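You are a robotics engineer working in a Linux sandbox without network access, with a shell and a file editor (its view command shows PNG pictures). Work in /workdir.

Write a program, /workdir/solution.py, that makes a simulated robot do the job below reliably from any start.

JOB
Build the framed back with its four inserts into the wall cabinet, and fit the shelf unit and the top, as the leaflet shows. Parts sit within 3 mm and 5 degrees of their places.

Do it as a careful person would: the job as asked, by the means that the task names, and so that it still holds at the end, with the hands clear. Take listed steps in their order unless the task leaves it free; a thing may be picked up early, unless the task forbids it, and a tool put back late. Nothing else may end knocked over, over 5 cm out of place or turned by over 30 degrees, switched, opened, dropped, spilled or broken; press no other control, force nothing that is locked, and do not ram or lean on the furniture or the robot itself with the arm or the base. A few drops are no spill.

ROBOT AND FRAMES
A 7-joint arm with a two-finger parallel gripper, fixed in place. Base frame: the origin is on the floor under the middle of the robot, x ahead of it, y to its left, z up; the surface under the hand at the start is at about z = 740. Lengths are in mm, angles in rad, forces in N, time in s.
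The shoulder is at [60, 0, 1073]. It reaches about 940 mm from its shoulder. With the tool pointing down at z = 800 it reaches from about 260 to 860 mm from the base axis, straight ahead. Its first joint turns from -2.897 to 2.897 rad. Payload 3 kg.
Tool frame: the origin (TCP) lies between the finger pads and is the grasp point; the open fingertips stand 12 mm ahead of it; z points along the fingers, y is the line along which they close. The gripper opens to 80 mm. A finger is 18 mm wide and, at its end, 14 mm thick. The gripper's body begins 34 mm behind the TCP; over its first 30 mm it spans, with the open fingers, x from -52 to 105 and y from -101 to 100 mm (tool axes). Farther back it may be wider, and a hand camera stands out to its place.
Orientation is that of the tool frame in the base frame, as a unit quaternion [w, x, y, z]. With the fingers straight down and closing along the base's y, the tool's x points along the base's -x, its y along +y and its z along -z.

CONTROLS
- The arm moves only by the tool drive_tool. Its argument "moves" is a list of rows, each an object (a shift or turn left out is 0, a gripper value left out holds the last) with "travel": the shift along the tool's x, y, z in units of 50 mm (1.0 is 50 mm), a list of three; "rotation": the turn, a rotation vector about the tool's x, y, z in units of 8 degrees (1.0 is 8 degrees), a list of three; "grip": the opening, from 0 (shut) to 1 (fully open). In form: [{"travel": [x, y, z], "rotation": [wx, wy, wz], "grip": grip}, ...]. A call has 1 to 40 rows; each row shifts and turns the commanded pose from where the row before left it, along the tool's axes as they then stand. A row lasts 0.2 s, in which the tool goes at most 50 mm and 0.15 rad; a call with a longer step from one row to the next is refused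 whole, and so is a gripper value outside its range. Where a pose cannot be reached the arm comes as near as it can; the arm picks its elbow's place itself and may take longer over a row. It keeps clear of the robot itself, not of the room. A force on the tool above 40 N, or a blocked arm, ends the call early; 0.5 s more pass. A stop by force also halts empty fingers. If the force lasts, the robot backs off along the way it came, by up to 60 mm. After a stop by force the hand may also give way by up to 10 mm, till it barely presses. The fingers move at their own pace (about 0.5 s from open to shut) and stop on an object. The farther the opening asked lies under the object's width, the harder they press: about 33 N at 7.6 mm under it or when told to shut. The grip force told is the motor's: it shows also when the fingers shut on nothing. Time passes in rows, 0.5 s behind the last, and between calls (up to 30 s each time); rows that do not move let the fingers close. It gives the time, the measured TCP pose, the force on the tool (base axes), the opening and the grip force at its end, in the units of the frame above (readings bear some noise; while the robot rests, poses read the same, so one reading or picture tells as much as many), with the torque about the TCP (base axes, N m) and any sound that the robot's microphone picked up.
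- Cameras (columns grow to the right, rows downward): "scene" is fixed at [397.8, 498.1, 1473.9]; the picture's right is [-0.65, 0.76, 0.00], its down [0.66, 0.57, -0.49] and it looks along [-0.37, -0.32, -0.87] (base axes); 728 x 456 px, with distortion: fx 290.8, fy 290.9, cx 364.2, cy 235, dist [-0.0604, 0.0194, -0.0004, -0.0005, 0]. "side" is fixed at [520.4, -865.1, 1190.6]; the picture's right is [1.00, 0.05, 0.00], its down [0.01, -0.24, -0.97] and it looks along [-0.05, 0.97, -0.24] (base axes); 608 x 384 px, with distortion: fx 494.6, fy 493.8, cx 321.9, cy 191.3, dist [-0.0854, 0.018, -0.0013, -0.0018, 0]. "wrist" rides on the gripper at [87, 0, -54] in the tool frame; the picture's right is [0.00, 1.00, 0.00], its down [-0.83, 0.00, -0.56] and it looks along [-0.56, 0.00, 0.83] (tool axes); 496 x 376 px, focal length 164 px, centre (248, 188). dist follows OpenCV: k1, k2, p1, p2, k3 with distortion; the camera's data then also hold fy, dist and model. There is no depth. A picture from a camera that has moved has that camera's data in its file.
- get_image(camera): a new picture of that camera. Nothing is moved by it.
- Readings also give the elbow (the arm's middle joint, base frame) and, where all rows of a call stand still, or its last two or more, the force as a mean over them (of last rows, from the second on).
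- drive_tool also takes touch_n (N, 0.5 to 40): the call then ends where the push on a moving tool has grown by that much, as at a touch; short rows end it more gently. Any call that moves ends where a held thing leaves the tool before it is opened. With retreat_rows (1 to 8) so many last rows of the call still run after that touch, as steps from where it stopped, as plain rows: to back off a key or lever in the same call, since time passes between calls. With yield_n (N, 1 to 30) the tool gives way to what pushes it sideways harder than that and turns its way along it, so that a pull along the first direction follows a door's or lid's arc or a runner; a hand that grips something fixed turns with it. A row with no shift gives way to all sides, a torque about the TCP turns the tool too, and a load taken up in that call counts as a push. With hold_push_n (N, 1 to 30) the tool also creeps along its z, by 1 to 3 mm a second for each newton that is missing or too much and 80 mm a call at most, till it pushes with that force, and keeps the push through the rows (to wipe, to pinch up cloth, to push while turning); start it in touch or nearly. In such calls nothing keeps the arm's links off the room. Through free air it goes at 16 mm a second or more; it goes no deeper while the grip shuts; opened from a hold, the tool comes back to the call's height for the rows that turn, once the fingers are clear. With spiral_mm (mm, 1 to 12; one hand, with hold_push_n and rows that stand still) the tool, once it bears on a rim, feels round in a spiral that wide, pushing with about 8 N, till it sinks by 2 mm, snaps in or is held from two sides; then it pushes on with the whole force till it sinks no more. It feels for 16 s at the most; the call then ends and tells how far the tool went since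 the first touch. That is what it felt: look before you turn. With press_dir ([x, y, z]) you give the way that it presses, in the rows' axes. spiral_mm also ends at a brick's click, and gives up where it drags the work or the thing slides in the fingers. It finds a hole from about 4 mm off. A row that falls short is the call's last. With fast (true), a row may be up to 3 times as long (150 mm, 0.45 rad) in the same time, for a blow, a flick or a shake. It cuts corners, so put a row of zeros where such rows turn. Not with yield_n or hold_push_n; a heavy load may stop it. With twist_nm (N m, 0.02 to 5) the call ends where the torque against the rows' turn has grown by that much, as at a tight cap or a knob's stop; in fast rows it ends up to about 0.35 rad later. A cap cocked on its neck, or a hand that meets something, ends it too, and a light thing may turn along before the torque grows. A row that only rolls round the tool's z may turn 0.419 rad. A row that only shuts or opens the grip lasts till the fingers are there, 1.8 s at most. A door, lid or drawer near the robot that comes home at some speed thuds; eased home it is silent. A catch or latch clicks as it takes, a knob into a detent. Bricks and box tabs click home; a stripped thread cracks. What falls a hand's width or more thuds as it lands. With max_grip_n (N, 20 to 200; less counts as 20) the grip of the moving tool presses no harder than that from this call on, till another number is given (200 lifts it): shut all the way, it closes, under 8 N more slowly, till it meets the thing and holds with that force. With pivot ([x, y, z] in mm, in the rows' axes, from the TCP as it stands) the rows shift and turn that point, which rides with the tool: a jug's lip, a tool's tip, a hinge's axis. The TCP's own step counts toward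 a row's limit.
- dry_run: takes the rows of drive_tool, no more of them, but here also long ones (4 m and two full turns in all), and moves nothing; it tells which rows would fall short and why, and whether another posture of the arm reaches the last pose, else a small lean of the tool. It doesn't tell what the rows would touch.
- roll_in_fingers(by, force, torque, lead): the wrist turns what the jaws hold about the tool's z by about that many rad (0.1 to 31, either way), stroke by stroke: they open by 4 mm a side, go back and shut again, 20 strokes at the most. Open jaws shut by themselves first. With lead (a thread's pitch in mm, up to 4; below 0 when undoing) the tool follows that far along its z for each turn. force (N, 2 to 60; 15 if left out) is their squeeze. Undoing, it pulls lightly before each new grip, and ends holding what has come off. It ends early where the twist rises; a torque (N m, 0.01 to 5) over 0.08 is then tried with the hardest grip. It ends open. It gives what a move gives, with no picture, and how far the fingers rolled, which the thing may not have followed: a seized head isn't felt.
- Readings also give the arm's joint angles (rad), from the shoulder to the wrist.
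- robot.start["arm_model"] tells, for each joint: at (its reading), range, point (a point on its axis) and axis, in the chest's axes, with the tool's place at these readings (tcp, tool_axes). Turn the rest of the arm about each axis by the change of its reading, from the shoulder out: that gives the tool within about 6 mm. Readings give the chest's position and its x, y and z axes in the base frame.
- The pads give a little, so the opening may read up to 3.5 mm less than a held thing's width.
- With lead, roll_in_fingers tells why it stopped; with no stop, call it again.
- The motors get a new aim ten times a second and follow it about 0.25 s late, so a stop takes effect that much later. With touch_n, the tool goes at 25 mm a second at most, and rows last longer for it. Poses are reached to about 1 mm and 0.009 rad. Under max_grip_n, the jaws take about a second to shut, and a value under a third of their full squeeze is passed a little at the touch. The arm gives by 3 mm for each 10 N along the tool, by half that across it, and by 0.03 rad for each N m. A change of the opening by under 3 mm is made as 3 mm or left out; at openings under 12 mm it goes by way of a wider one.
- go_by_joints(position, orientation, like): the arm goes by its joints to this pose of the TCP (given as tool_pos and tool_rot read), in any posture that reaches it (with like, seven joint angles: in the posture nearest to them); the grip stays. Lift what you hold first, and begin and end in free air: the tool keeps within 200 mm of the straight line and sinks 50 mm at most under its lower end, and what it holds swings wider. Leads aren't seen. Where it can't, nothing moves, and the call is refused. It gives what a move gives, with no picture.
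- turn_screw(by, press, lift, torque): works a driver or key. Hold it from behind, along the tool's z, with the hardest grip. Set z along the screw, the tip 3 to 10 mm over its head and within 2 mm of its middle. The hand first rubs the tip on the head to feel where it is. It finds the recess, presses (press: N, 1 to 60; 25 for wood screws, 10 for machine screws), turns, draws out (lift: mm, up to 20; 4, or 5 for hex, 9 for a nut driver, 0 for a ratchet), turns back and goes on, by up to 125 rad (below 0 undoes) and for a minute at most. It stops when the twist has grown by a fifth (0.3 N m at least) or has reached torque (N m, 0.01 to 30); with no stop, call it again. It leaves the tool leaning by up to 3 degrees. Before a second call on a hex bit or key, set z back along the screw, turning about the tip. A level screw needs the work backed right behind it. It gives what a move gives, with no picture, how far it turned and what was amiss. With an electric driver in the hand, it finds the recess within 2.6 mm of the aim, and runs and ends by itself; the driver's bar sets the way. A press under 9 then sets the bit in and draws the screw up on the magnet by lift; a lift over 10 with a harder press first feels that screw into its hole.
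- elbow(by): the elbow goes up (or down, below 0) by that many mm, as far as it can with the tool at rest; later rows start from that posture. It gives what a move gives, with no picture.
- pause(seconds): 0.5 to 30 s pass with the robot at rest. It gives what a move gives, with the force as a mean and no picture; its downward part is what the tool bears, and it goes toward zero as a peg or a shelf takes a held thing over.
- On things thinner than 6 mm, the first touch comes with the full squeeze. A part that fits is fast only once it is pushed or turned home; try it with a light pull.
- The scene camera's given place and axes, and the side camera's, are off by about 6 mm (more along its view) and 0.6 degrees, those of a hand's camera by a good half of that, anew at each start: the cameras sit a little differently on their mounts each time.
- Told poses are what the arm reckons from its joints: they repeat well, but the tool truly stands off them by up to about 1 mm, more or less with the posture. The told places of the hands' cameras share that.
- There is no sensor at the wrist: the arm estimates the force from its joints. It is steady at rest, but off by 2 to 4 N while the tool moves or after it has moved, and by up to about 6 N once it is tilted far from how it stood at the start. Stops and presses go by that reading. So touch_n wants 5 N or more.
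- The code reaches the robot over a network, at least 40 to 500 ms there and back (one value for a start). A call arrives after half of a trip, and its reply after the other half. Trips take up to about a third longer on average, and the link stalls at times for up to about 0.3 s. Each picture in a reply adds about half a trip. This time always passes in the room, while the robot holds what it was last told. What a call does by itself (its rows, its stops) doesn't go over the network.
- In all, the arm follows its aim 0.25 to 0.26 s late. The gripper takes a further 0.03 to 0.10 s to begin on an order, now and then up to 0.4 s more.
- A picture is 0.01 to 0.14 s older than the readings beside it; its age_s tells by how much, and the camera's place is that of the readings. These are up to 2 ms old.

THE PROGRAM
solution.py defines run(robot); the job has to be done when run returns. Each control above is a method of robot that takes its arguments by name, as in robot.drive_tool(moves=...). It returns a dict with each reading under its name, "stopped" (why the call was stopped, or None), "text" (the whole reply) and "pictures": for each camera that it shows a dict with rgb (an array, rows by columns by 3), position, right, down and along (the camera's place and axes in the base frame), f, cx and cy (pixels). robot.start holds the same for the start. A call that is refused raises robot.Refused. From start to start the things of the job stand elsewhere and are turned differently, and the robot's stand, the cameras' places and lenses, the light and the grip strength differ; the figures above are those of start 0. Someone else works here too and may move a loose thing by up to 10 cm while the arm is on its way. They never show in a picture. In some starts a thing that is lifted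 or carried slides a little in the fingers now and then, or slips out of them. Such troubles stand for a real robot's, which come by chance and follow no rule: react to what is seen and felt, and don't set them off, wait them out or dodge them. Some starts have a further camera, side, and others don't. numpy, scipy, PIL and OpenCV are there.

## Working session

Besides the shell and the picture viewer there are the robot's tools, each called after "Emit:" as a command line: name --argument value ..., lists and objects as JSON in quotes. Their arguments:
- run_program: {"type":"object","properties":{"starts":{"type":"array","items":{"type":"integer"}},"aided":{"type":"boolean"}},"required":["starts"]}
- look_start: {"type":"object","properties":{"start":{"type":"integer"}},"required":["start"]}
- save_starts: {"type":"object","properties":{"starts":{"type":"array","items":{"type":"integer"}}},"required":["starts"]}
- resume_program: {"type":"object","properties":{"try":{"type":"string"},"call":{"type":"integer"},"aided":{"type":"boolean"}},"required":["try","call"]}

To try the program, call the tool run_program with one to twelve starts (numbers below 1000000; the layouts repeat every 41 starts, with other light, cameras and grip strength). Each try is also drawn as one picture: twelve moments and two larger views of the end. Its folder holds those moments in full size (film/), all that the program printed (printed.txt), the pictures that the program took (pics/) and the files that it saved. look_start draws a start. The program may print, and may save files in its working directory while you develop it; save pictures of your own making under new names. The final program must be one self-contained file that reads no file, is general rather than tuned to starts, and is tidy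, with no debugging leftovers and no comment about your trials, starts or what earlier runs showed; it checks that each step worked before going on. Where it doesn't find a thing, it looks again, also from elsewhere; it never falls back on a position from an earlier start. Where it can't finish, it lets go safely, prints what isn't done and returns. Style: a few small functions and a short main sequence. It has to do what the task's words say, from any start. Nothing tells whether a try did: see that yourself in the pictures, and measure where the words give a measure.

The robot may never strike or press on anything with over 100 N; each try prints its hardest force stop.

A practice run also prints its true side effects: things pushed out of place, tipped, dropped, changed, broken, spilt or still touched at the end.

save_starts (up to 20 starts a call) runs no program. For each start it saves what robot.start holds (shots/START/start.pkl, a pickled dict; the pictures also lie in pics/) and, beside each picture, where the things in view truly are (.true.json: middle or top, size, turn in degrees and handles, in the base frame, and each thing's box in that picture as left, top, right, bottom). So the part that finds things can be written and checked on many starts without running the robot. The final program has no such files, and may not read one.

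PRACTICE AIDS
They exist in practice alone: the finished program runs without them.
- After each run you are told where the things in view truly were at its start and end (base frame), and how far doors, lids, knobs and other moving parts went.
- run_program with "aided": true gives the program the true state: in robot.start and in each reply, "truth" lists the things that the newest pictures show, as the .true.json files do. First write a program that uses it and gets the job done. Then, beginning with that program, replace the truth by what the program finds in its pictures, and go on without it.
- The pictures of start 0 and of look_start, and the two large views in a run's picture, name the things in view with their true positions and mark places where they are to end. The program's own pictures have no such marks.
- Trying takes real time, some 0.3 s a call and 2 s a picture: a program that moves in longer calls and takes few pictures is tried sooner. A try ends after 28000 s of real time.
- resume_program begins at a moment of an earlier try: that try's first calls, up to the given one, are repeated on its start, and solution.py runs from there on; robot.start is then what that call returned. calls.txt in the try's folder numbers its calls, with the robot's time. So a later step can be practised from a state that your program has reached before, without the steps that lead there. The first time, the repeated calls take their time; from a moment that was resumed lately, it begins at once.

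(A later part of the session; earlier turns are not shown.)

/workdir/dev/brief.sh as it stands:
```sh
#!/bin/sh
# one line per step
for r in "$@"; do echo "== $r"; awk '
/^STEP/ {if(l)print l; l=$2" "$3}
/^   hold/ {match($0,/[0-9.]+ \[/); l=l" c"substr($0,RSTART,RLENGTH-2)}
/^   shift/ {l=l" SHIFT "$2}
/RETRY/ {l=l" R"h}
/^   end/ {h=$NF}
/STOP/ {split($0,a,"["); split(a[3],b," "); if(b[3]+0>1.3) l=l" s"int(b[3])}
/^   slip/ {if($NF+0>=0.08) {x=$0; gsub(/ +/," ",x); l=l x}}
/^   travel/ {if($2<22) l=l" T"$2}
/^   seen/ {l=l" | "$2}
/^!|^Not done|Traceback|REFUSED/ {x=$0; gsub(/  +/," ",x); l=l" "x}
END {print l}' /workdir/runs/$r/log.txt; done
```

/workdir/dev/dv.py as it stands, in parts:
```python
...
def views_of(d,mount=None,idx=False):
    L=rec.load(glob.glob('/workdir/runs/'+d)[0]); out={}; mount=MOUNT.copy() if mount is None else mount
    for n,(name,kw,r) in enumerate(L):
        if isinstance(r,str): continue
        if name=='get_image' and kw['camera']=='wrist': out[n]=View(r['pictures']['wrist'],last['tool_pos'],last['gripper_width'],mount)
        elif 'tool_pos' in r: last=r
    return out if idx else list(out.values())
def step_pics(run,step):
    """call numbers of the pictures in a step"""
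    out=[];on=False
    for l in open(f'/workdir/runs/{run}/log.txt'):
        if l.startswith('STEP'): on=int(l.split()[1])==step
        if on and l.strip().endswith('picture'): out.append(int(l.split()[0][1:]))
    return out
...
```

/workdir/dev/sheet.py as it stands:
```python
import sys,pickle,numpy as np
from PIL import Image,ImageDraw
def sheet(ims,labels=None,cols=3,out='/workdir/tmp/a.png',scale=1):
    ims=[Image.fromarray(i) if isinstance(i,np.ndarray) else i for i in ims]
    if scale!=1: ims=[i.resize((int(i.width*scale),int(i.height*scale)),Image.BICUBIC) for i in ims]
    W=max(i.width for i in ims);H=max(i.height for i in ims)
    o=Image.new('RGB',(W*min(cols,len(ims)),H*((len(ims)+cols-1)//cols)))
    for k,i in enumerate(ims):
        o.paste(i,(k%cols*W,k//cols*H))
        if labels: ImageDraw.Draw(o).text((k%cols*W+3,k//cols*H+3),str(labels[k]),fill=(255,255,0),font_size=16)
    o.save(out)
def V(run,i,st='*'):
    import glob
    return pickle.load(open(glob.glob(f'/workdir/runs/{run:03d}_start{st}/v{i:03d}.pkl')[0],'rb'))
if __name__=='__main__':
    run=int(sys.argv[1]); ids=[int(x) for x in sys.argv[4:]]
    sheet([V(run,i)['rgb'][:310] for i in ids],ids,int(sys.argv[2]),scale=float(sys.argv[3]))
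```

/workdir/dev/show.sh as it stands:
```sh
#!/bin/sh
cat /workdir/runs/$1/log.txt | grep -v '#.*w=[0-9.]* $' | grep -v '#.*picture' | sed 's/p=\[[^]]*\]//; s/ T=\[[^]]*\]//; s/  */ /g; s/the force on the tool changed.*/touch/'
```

```bash
cd /workdir && dev/brief.sh $(ls runs | grep ^028) | grep -vE "^[0-9]+ [a-z]+ c[0-9.]+ \| [0-9.]+$" | cut -c1-330; dev/show.sh 028_start194 | awk '/^STEP 0/{f=1} f' | cut -c1-150 | head -60
```

```text
== 028_start110
4 insert c3.4 slip [-13.5 8.2] 0.64 0.62 +0.32 | 0.44
8 muntin c0.0 slip [-16.75 2.8 ] 0.55 0.74 +0.26 | 0.80
12 top c0.6 | 0.76 ! end
== 028_start115
2 stile c6.1 | 0.59 SHIFT middle
12 top c3.1 | 0.56 ! end
== 028_start194
0 bottom SHIFT bottom c7.3 ! dropped bottom rail at [ 465.96 361.37 1125.04] home [349.64 474.22 755.16] ! found again bottom rail [50.27 93.57 -0.17 0.01 0.13 4.17] SHIFT bottom c6.5 Not done, as the bottom rail is not found. Still to fit: bottom rail, stile, stile, muntin, insert, insert, middle rail, shelf unit, muntin, inser
== 028_start52
0 bottom c6.9 R26.2 | 0.79
3 muntin c2.5 s3 | 0.44
5 insert c5.3 slip [-11.75 -2. ] 0.51 0.54 +0.41 R148.0 R147.3 | 0.25
6 middle Not done, as the middle rail cannot be picked up. Still to fit: middle rail, shelf unit, muntin, insert, insert, top rail, top. ! end
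== 028_start54
2 stile c3.1 ! dropped stile at [331.2 616.21 918.71] home [332.12 616.32 828.63] Not done, as the stile is not found. Still to fit: stile, muntin, insert, insert, middle rail, shelf unit, muntin, insert, insert, top rail, top. ! end
== 028_start55
3 muntin c2.5 | 0.23 | 0.65
5 insert c5.7 slip [0.75 1. ] 0.75 0.57 +0.15 | 0.66
12 top c6.2 | 0.44 ! end
== 028_start64
0 bottom SHIFT bottom c5.5 | 0.90
2 stile c3.1 | 0.54 SHIFT middle SHIFT top
5 insert c1.5 ! dropped insert at [588.26 132.42 866.53] home [587.97 133.02 776.93] Not done, as the insert is not found. Still to fit: insert, middle rail, shelf unit, muntin, insert, insert, top rail, top. ! end
== 028_start65
0 bottom SHIFT bottom c8.3 | 0.91
12 top c1.3 | 0.87 ! end
== 028_start70
2 stile c3.1 | 0.61 SHIFT shelf
4 insert c0.5 slip [0.5 1.8] 0.73 0.79 +0.21 R151.6 | 0.46
12 top c13.4 | 0.87 ! end
== 028_start72
4 insert c1.3 slip [-0.25 -1.8 ] 0.64 0.62 +0.41 R150.1 | 0.51
5 insert c0.5 s4 | 0.24
12 top c12.2 s2 | 0.66 ! end
== 028_start77
0 bottom SHIFT bottom c9.0 | 0.83
1 stile c5.5 | 0.38 | 0.73
2 stile c3.1 | 0.29 | 0.35 | 0.52
6 middle c2.8 R0.0 s11 s10 R12.9 s12 s12 R13.7 s12 s12 R13.2 s12 s12 R13.6 s12 s12 R13.0 s12 s12 R18.9 s13 R13.9 s13 R13.7 ! put back c2.0 ! found again top [-3.65 22.55 0.1 -0.09 0.15 8.54] c2.0 R13.7 R13.7 R13.7 s59 R72.0 s30 R38.7 s40 R40.9 s40 R41.7 s41 R47.7 s43 R48.4 s44 R48.3 s42 R44.1 s45 R48.9 ! put back c2.0 R48.9 R48.
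== 028_start91
12 top c8.3 | 0.68 ! end
STEP 0 bottom rail
 shift bottom rail 3.4 [120. 0. -25. 0. -12. 0.] [0. 0. 0. 0. 0. 0.] [-70. -0. 0. -0. 0. 0.] 0.5
 travel 29 2 [0, 120]
 watch [('carcass', 0.87), ('top', 0.76), ('bottom rail', 0.96), ('top rail', 0.97)]
 far fit 0.96 [ 0.05 0.25 0.08 0.01 -0.03 0.02]
 near fit 0.93 [ 0.17 -0.02 -0.03 -0.02 -0.07 0.06]
 gripped 11.9 [-0.15 0.87 0.04 0.02 0.08 -0.11]
 hold bottom rail 7.3 [ 75. 0. -25. -0. -0. -180.] [0. 0. 0. 0. 0. 0.]
 travel 37 3 [0, 80]
 watch [('carcass', 0.93), ('middle rail', 0.97), ('top rail', 0.97), ('bottom rail', 0.97)]
 far fit 0.97 [-0.17 -0.27 -0.06 -0. 0. -0.04]
 near fit 0.94 [-0.03 0.15 -0.45 0. -0.05 -0.03]
 gripped 11.9 [ 0.78 -0.4 0.1 -0.13 0.19 -0.18]
 travel 37 3 [140, 0]
 #59 go_by t=141.4 F=[1.3, 0.6, 0.7] w=0.0 the held thing left the tool; the commanded pose is now the 
! dropped bottom rail at [ 465.96 361.37 1125.04] home [349.64 474.22 755.16]
 travel 40 2 [0, 0]
 travel 40 2 [0, 0]
 travel 40 2 [0, 0]
 bottom rail 0 0.73 1.18
 bottom rail 0 0.45 0.53
 bottom rail 0 0.44 0.4
! found again bottom rail [50.27 93.57 -0.17 0.01 0.13 4.17]
 shift bottom rail 7.2 [-75. 0. -22. 0. 12. 0.] [0. 0. 0. 0. 0. 0.] [-110. -160. 0. 0. 0. 90.] 130
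 travel 35 2 [0, 60]
 watch [('carcass', 0.68), ('top', 0.71), ('middle rail', 0.97), ('top rail', 0.97), ('bottom rail', 0.75)]
 far fit 0.75 [-0.38 -0.17 0. 0. -0. 0.03]
 near fit 0.95 [ 0.08 0.1 -0.16 0. 0.02 0.01]
 gripped 11.9 [-0.14 0.09 -0.2 -0. -0.09 -0.15]
 #82 drive t=223.2 F=[1.8, 1.2, 4.1] w=11.9 stopped in row 16: touch
 hold bottom rail 6.5 [ 50. 0. -25. -0. -0. -180.] [0. 0. 0. 0. 0. 0.]
 travel 30 3 [80, 80]
 watch [('carcass', 0.91), ('top', 0.79), ('bottom rail', 0.29)]
 far fit 0.29 [ 0.03 0.99 0.13 0. -0.01 -1.34]
 travel 40 2 [80, 0]
 travel 40 2 [0, 0]
 travel 40 2 [0, 0]
 bottom rail 0 0.66 0.72
 bottom rail 0 0.48 0.39
 bottom rail 0 0.45 0.38
 bottom rail 0 0.33 0.13
 travel 40 2 [0, 0]
 travel 40 2 [0, 0]
 travel 40 2 [0, 0]
 bottom rail 0 0.69 0.75
 bottom rail 0 0.51 0.51
 bottom rail 0 0.5 0.49
 bottom rail 0 0.48 0.43
 bottom rail 0 0.43 0.41
 bottom rail 0 0.42 0.49
Not done, as the bottom rail is not found. Still to fit: bottom rail, stile, stile, muntin, insert, insert, middle rail, shelf unit, muntin, insert, i
== state 113
! end
real 549 s, waiting 170 s, 113 calls
```

```bash
cd /workdir/dev && cat > t42.py <<'E'
from dv import *
ims=[]
for run,step,w in (('028_start54',2,(2,3)),('028_start64',5,(2,3)),('024_start46',None,(2,3))):
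    if step is None: step=[int(l.split()[1]) for l in open(f'/workdir/runs/{run}/log.txt') if l.startswith('STEP')][-1]
    ids=step_pics(run,step); print(run,step,ids); vs=views_of(run,None,True)
    ims+=[cv2.resize(vs[i].image.clip(0,255).astype('u1'),None,fx=2,fy=2,interpolation=cv2.INTER_CUBIC)[:600] for i in ids[-6:-4]]
sheet(ims,None,2)
E
python t42.py; cd ..; for r in 028_start54 028_start64; do grep -B3 "! dropped" runs/$r/log.txt | cut -c1-140; done
```

```text
028_start54 2 [111, 114, 122, 125, 128, 131, 134, 137]
028_start64 5 [273, 276, 285, 288, 291, 294, 297, 300]
024_start46 2 [156, 159, 167, 170, 173, 176, 179, 182]
   gripped 12.0 [ 0.31 -0.18 -0.16 -0.28 -0.1  -0.07]
  #117 drive t=197.2 p=[340.3, 607.5, 918.7] F=[-0.5, 0.1, -2.0] T=[-0.1, -0.14, -0.27] w=12.0 
  #118 drive t=198.4 p=[339.8, 607.3, 978.8] F=[-2.3, -1.0, -0.8] T=[-0.1, -0.25, -0.19] w=0.0 stopped in row 2: the held thing left the too
! dropped stile at [331.2  616.21 918.71] home [332.12 616.32 828.63]
  #280 drive t=475.0 p=[598.6, 122.3, 878.5] F=[-0.2, -0.5, 0.6] T=[0.0, -0.1, 0.07] w=4.4 
   travel 30 3 [0, 0]
  #281 go_by t=476.0 p=[598.4, 122.2, 878.9] F=[-0.4, -0.7, 0.0] T=[0.04, -0.14, 0.08] w=0.0 the held thing left the tool; the commanded pos
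! dropped insert at [588.26 132.42 866.53] home [587.97 133.02 776.93]
```

View /workdir/tmp/a.png

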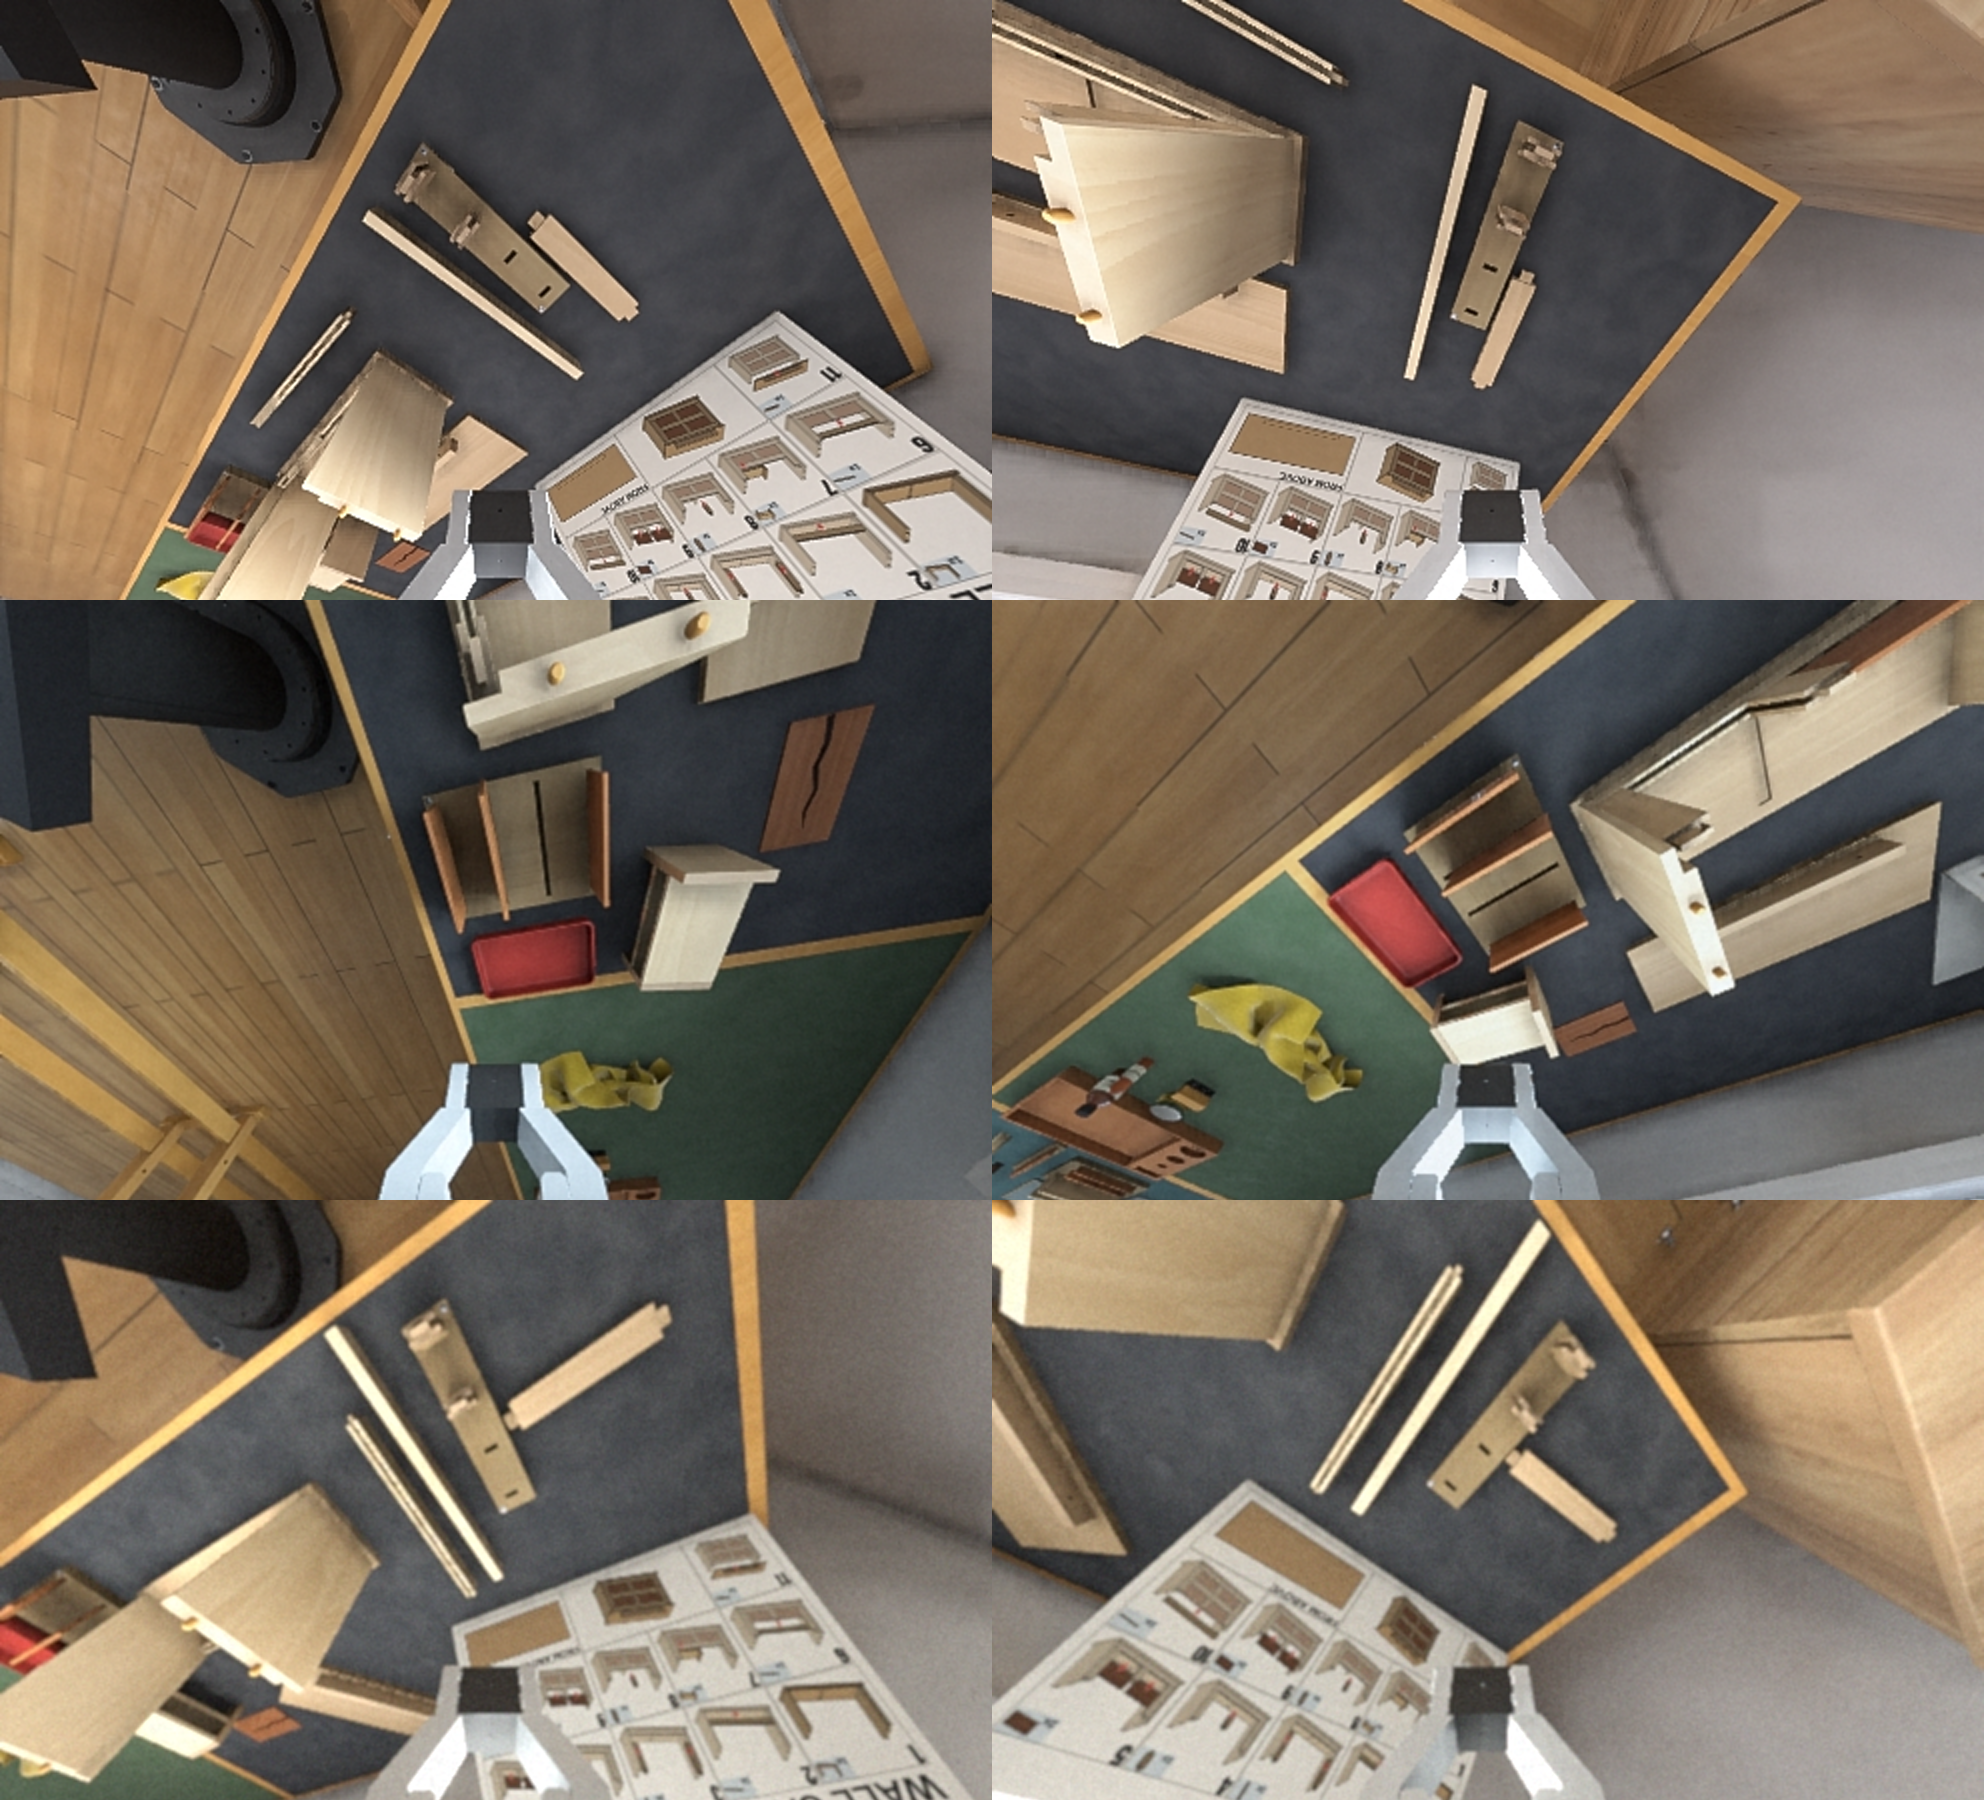

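```bash
cd /workdir && dev/show.sh 028_start77 | awk '/^STEP 6/{f=1} f' | cut -c1-150 | head -42; grep thread runs/028_*/log.txt | cut -c1-120; dev/show.sh 028_start52 | awk '/^STEP 0/{f=1} f' | cut -c1-150 | head -24
```

```text
STEP 6 middle rail
 hold middle rail 2.8 [ 25. 0. -25. -0. -0. -180.] [0. 0. 0. 0. 0. 0.]
 travel 40 3 [0, 0]
 watch [('carcass', 0.68), ('top', 0.67), ('middle rail', 0.6), ('top rail', 0.96)]
 far fit 0.62 [-2.78 0.7 0.27 -0. 0.02 0.19]
 near fit 0.60 [-0.25 -0.07 0.57 0. 0.03 0.08]
 gripped 11.8 [-0.03 -0.17 -0.3 -0.09 0.28 0.01]
 travel 40 3 [0, 0]
 fit middle rail 0.42 [-0. -0.02 -0.07 0.01 0.01 -0.08] 0.72 [-0. -0.24 -0.93 0.01 3.71 0.12]
 fit carcass 0.70 [ 1.22 1.61 0. 0. -0. -0.08] 0.70 [ 1.23 1.75 -0.3 0. -0. -0.07]
 fit middle rail 0.72 [-0. -0.05 0.06 -0.01 -0.01 0.11] 0.71 [ 0. -0.02 1.48 0. 0.81 0.09]
 fit carcass 0.70 [-0.08 0.02 -0.16 0. -0. 0.04] 0.71 [-0.09 0.07 -0.36 0. -0. 0.05]
 fit middle rail 0.52 [-0. -0.24 0.02 -0. -0.01 -0.65] 0.71 [-0. -0.02 1.82 0.04 -3.32 -0.54]
 fit carcass 0.82 [ 0.86 -3.67 0.21 -0. -0. 0.73] 0.94 [ 0.78 -4.15 0.38 0. -0. 1.2 ]
 thread 76.7 [-2.41 3.21 72.43 -0.11 -3.96 -2.01] left 81.0
 RETRY
 #336 drive t=612.2 F=[1.0, 1.2, 1.5] w=11.4 stopped in row 5: touch
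 fit middle rail 0.48 [ 0. 0.32 -0.05 -0.01 0.01 -0.17] 0.69 [-0. 0.08 -1.98 0.01 2.83 0.14]
 fit carcass 0.41 [ 0.9 -1.54 -0.14 -0. -0. 0.12] 0.92 [ 4.33 0.67 0.32 0. -0. 1.8 ]
 thread 79.3 [-5.47 -3.33 68.41 0.34 3.4 -1.33] left 75.8
 at [ 0. 0. 55. 0. 0. 0.] [-0.99 0.02 55.37 0.07 0.41 0.12] 
 fit middle rail 0.69 [-0. -0.09 0.13 -0.02 -0.04 -0.35] 0.68 [-0. -0.06 0.1 0.01 -0.54 -0.34]
 fit carcass 0.51 [ 0.9 -0.76 -0.06 0. -0. 0.34] 0.86 [ 2.75 0.39 0.27 0. -0. 1.53]
 end [-4.23 -2.38 55.36 -0.01 0.34 -1.76] left 56.1
 at [ 0. 0. 18. 0. 0. 0.] [-0.85 -0.45 18.69 -0.29 0.5 -0.11] 
 at [ 0. 0. 15. 0. 0. 0.] [-0.43 0.23 15.93 -0.25 0.39 -0.11] 
 #348 drive t=629.0 F=[-0.5, -0.6, 1.8] w=11.4 stopped in row 3: touch
 at [ 0. 0. -3. 0. 0. 0.] [-0.45 -0.19 11.04 -0.33 0.61 0.03] STOP
 #350 drive t=634.0 F=[-1.8, 0.6, 2.3] w=11.4 stopped in row 3: touch
 at [ 0. 0. -3. 0. 0. 0.] [-0.26 0.38 10.96 -0.11 0.32 0.15] STOP
 fit middle rail 0.70 [-0. 0.06 0.13 -0.02 -0.04 0.03] 0.69 [-0. 0.06 0.31 0. -0.66 0.1 ]
 fit carcass 0.39 [ 0.94 -1.75 -0.26 -0. -0. 0.24] 0.88 [ 4.03 1.47 -1.17 -0. 0. 2.14]
 end [-4.29 -3.07 12.29 -0.11 0.29 -2. ] left 12.9
 RETRY
 at [ 0. -0.9 19.92 0. 0. 0. ] [ 0.01 -0.47 19.86 0.07 -0.12 -0.15] 
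 at [ 0. -0.9 16.92 0. 0. 0. ] [-0.03 -1.03 16.76 0.06 -0.12 0.07] 
 #356 drive t=641.2 F=[0.6, 0.1, 1.3] w=11.4 stopped in row 3: touch
 at [ 0. -0.9 -3. 0. 0. 0. ] [ 0.05 -1.27 12.14 0.17 -0.08 0.11] STOP
 #358 drive t=646.4 F=[-0.7, -0.6, 2.0] w=11.4 stopped in row 3: touch
 at [ 0. -0.9 -3. 0. 0. 0. ] [ 0.23 -0.65 12.09 0.28 -0.41 -0.03] STOP
 fit middle rail 0.71 [-0. -0.02 0.13 -0.02 -0.04 0.02] 0.70 [-0. -0.01 0.12 0. -0.9 0.08]
 fit carcass 0.40 [ 1.29 -1.6 -0.24 -0. -0. 0.16] 0.86 [ 3.8 0.76 -0.56 0. 0. 1.88]
runs/028_start110/log.txt:   thread 80.3 [ 0.31  0.16 71.57 -0.18 -0.08  0.42] left 71.8
runs/028_start115/log.txt:   thread 81.0 [ 0.38  1.18 72.06 -0.3  -0.17 -0.3 ] left 72.5
runs/028_start55/log.txt:   thread 80.7 [-0.1   0.81 71.57 -0.11  0.3   0.1 ] left 72.2
runs/028_start65/log.txt:   thread 79.2 [ 0.36 -0.02 70.68  0.01 -0.1  -0.12] left 70.9
runs/028_start70/log.txt:   thread 80.9 [ 0.01  1.12 72.3  -0.13  0.16 -0.05] left 72.7
runs/028_start72/log.txt:   thread 80.8 [-0.54  0.07 72.18  0.2   0.13  0.03] left 72.5
runs/028_start77/log.txt:   thread 76.7 [-2.41  3.21 72.43 -0.11 -3.96 -2.01] left 81.0
runs/028_start77/log.txt:   thread 79.3 [-5.47 -3.33 68.41  0.34  3.4  -1.33] left 75.8
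runs/028_start77/log.txt:   thread 82.5 [ 1.49  0.   74.92 -0.21  2.2   0.89] left 79.7
runs/028_start77/log.txt:   thread 83.3 [ 1.11 -0.78 75.41 -0.3   1.91  0.96] left 79.6
runs/028_start77/log.txt:   thread 81.9 [ 0.72  0.19 74.04 -0.38  2.27  0.81] left 79.0
runs/028_start77/log.txt:   thread 79.8 [ 0.98 -4.84 70.63  0.    1.96 -0.36] left 74.9
runs/028_start77/log.txt:   thread 83.8 [ 1.26 -0.28 75.31 -0.15  2.54  0.74] left 80.8
runs/028_start77/log.txt:   thread 84.2 [ 0.44 -1.12 76.63 -0.26  2.07  1.17] left 81.1
runs/028_start77/log.txt:   thread 82.9 [ 0.79  0.12 74.11 -0.25  2.49  0.98] left 79.5
runs/028_start77/log.txt:   thread 80.2 [ 0.82 -5.22 70.03  0.32  2.41 -0.55] left 75.3
runs/028_start91/log.txt:   thread 80.8 [ 0.19  0.61 72.79 -0.12  0.13  0.15] left 73.1
STEP 0 bottom rail
 hold bottom rail 6.9 [-25. 0. -25. 0. 12. 0.] [0. 0. 0. 0. 0. 0.]
 travel 32 3 [0, 20]
 watch [('carcass', 0.6), ('top', 0.47), ('bottom rail', 0.81), ('middle rail', 0.75), ('top rail', 0.94)]
 far fit 0.81 [-0.22 -0.55 0.13 0. 0. 0.11]
 near fit 0.86 [-0.33 -0.05 0.38 -0. 0.03 0.06]
 gripped 11.7 [ 0.68 -0.11 0.12 0.02 0.25 -0.18]
 travel 30 3 [0, 0]
 fit bottom rail 0.43 [-0. 0.64 -0.03 -0.02 -0.01 0.41] 0.72 [ 0. 0.63 -10.08 0.02 -4.34 -0.09]
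 fit carcass 0.74 [ 0.53 -0.28 0.06 -0. 0. 0.14] 0.74 [ 0.58 -0.26 0.07 -0. 0. 0.15]
 fit bottom rail 0.82 [ 0. -0.02 0. 0. -0. 0.13] 0.84 [-0. 0.01 3.88 -0. -2.16 0.14]
 fit carcass 0.81 [ 0.7 -0.59 0.31 0. 0. -0.02] 0.82 [ 0.72 -0.64 0.28 0. 0. -0.03]
 at [ -2. -10. 15. 0. 0. 3.] [-1.65 -9.63 15.05 -0.2 -0.1 3.19] 
 at [ 1.5 -10. 15. 0. 0. 3. ] [ 1.2 -10.24 14.95 -0.2 -0.1 3.19] 
 at [ 1.5 -4. 15. 0. 0. 0. ] [ 1.19 -3.5 15.25 0.13 0.13 0.23] 
 at [ 0.5 0.5 15. 0. 0. 0. ] [ 0.38 0.57 15.61 0.12 0.23 -0.03] 
 fit bottom rail 0.78 [ 0. -0.05 -0.02 -0. -0.01 0.06] 0.82 [-0. 0.06 4.29 -0.01 -2.8 0.13]
 fit carcass 0.17 [-2.01 -0.66 0.35 -0. 0. 0.17] 0.76 [-6.53 -3.23 0. 0. 0. -2.59]
 end [-0.49 -6.74 18.52 0. 3.02 2.8 ] left 26.2
 RETRY
 at [ -2. -10.9 33.22 0. 0. 0. ] [ -1.63 -10.19 33.45 -0.1 -0.14 0.06] 
 at [ -2. -10.9 30.22 0. 0. 0. ] [ -2.14 -10.54 30.4 -0.13 -0.03 -0.05] 
 at [ -2. -10.9 15. 0. 0. 3. ] [ -2.36 -10.99 15.75 -0.17 0.08 2.96] 
 at [ 1.5 -10.9 15. 0. 0. 3. ] [ 1.24 -11.11 15.56 -0.19 0.07 3.06] 
```

```bash
cd /workdir && ls && wc -l src/*.py
```

```text
bak
dev
pics
runs
shots
solution.py
src
start0
tmp
  177 src/a_geometry.py
  237 src/b_vision.py
  154 src/c_arm.py
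  128 src/d_survey.py
  175 src/e_planning.py
  128 src/f_handling.py
  235 src/g_placing.py
   42 src/h_main.py
 1276 total
```

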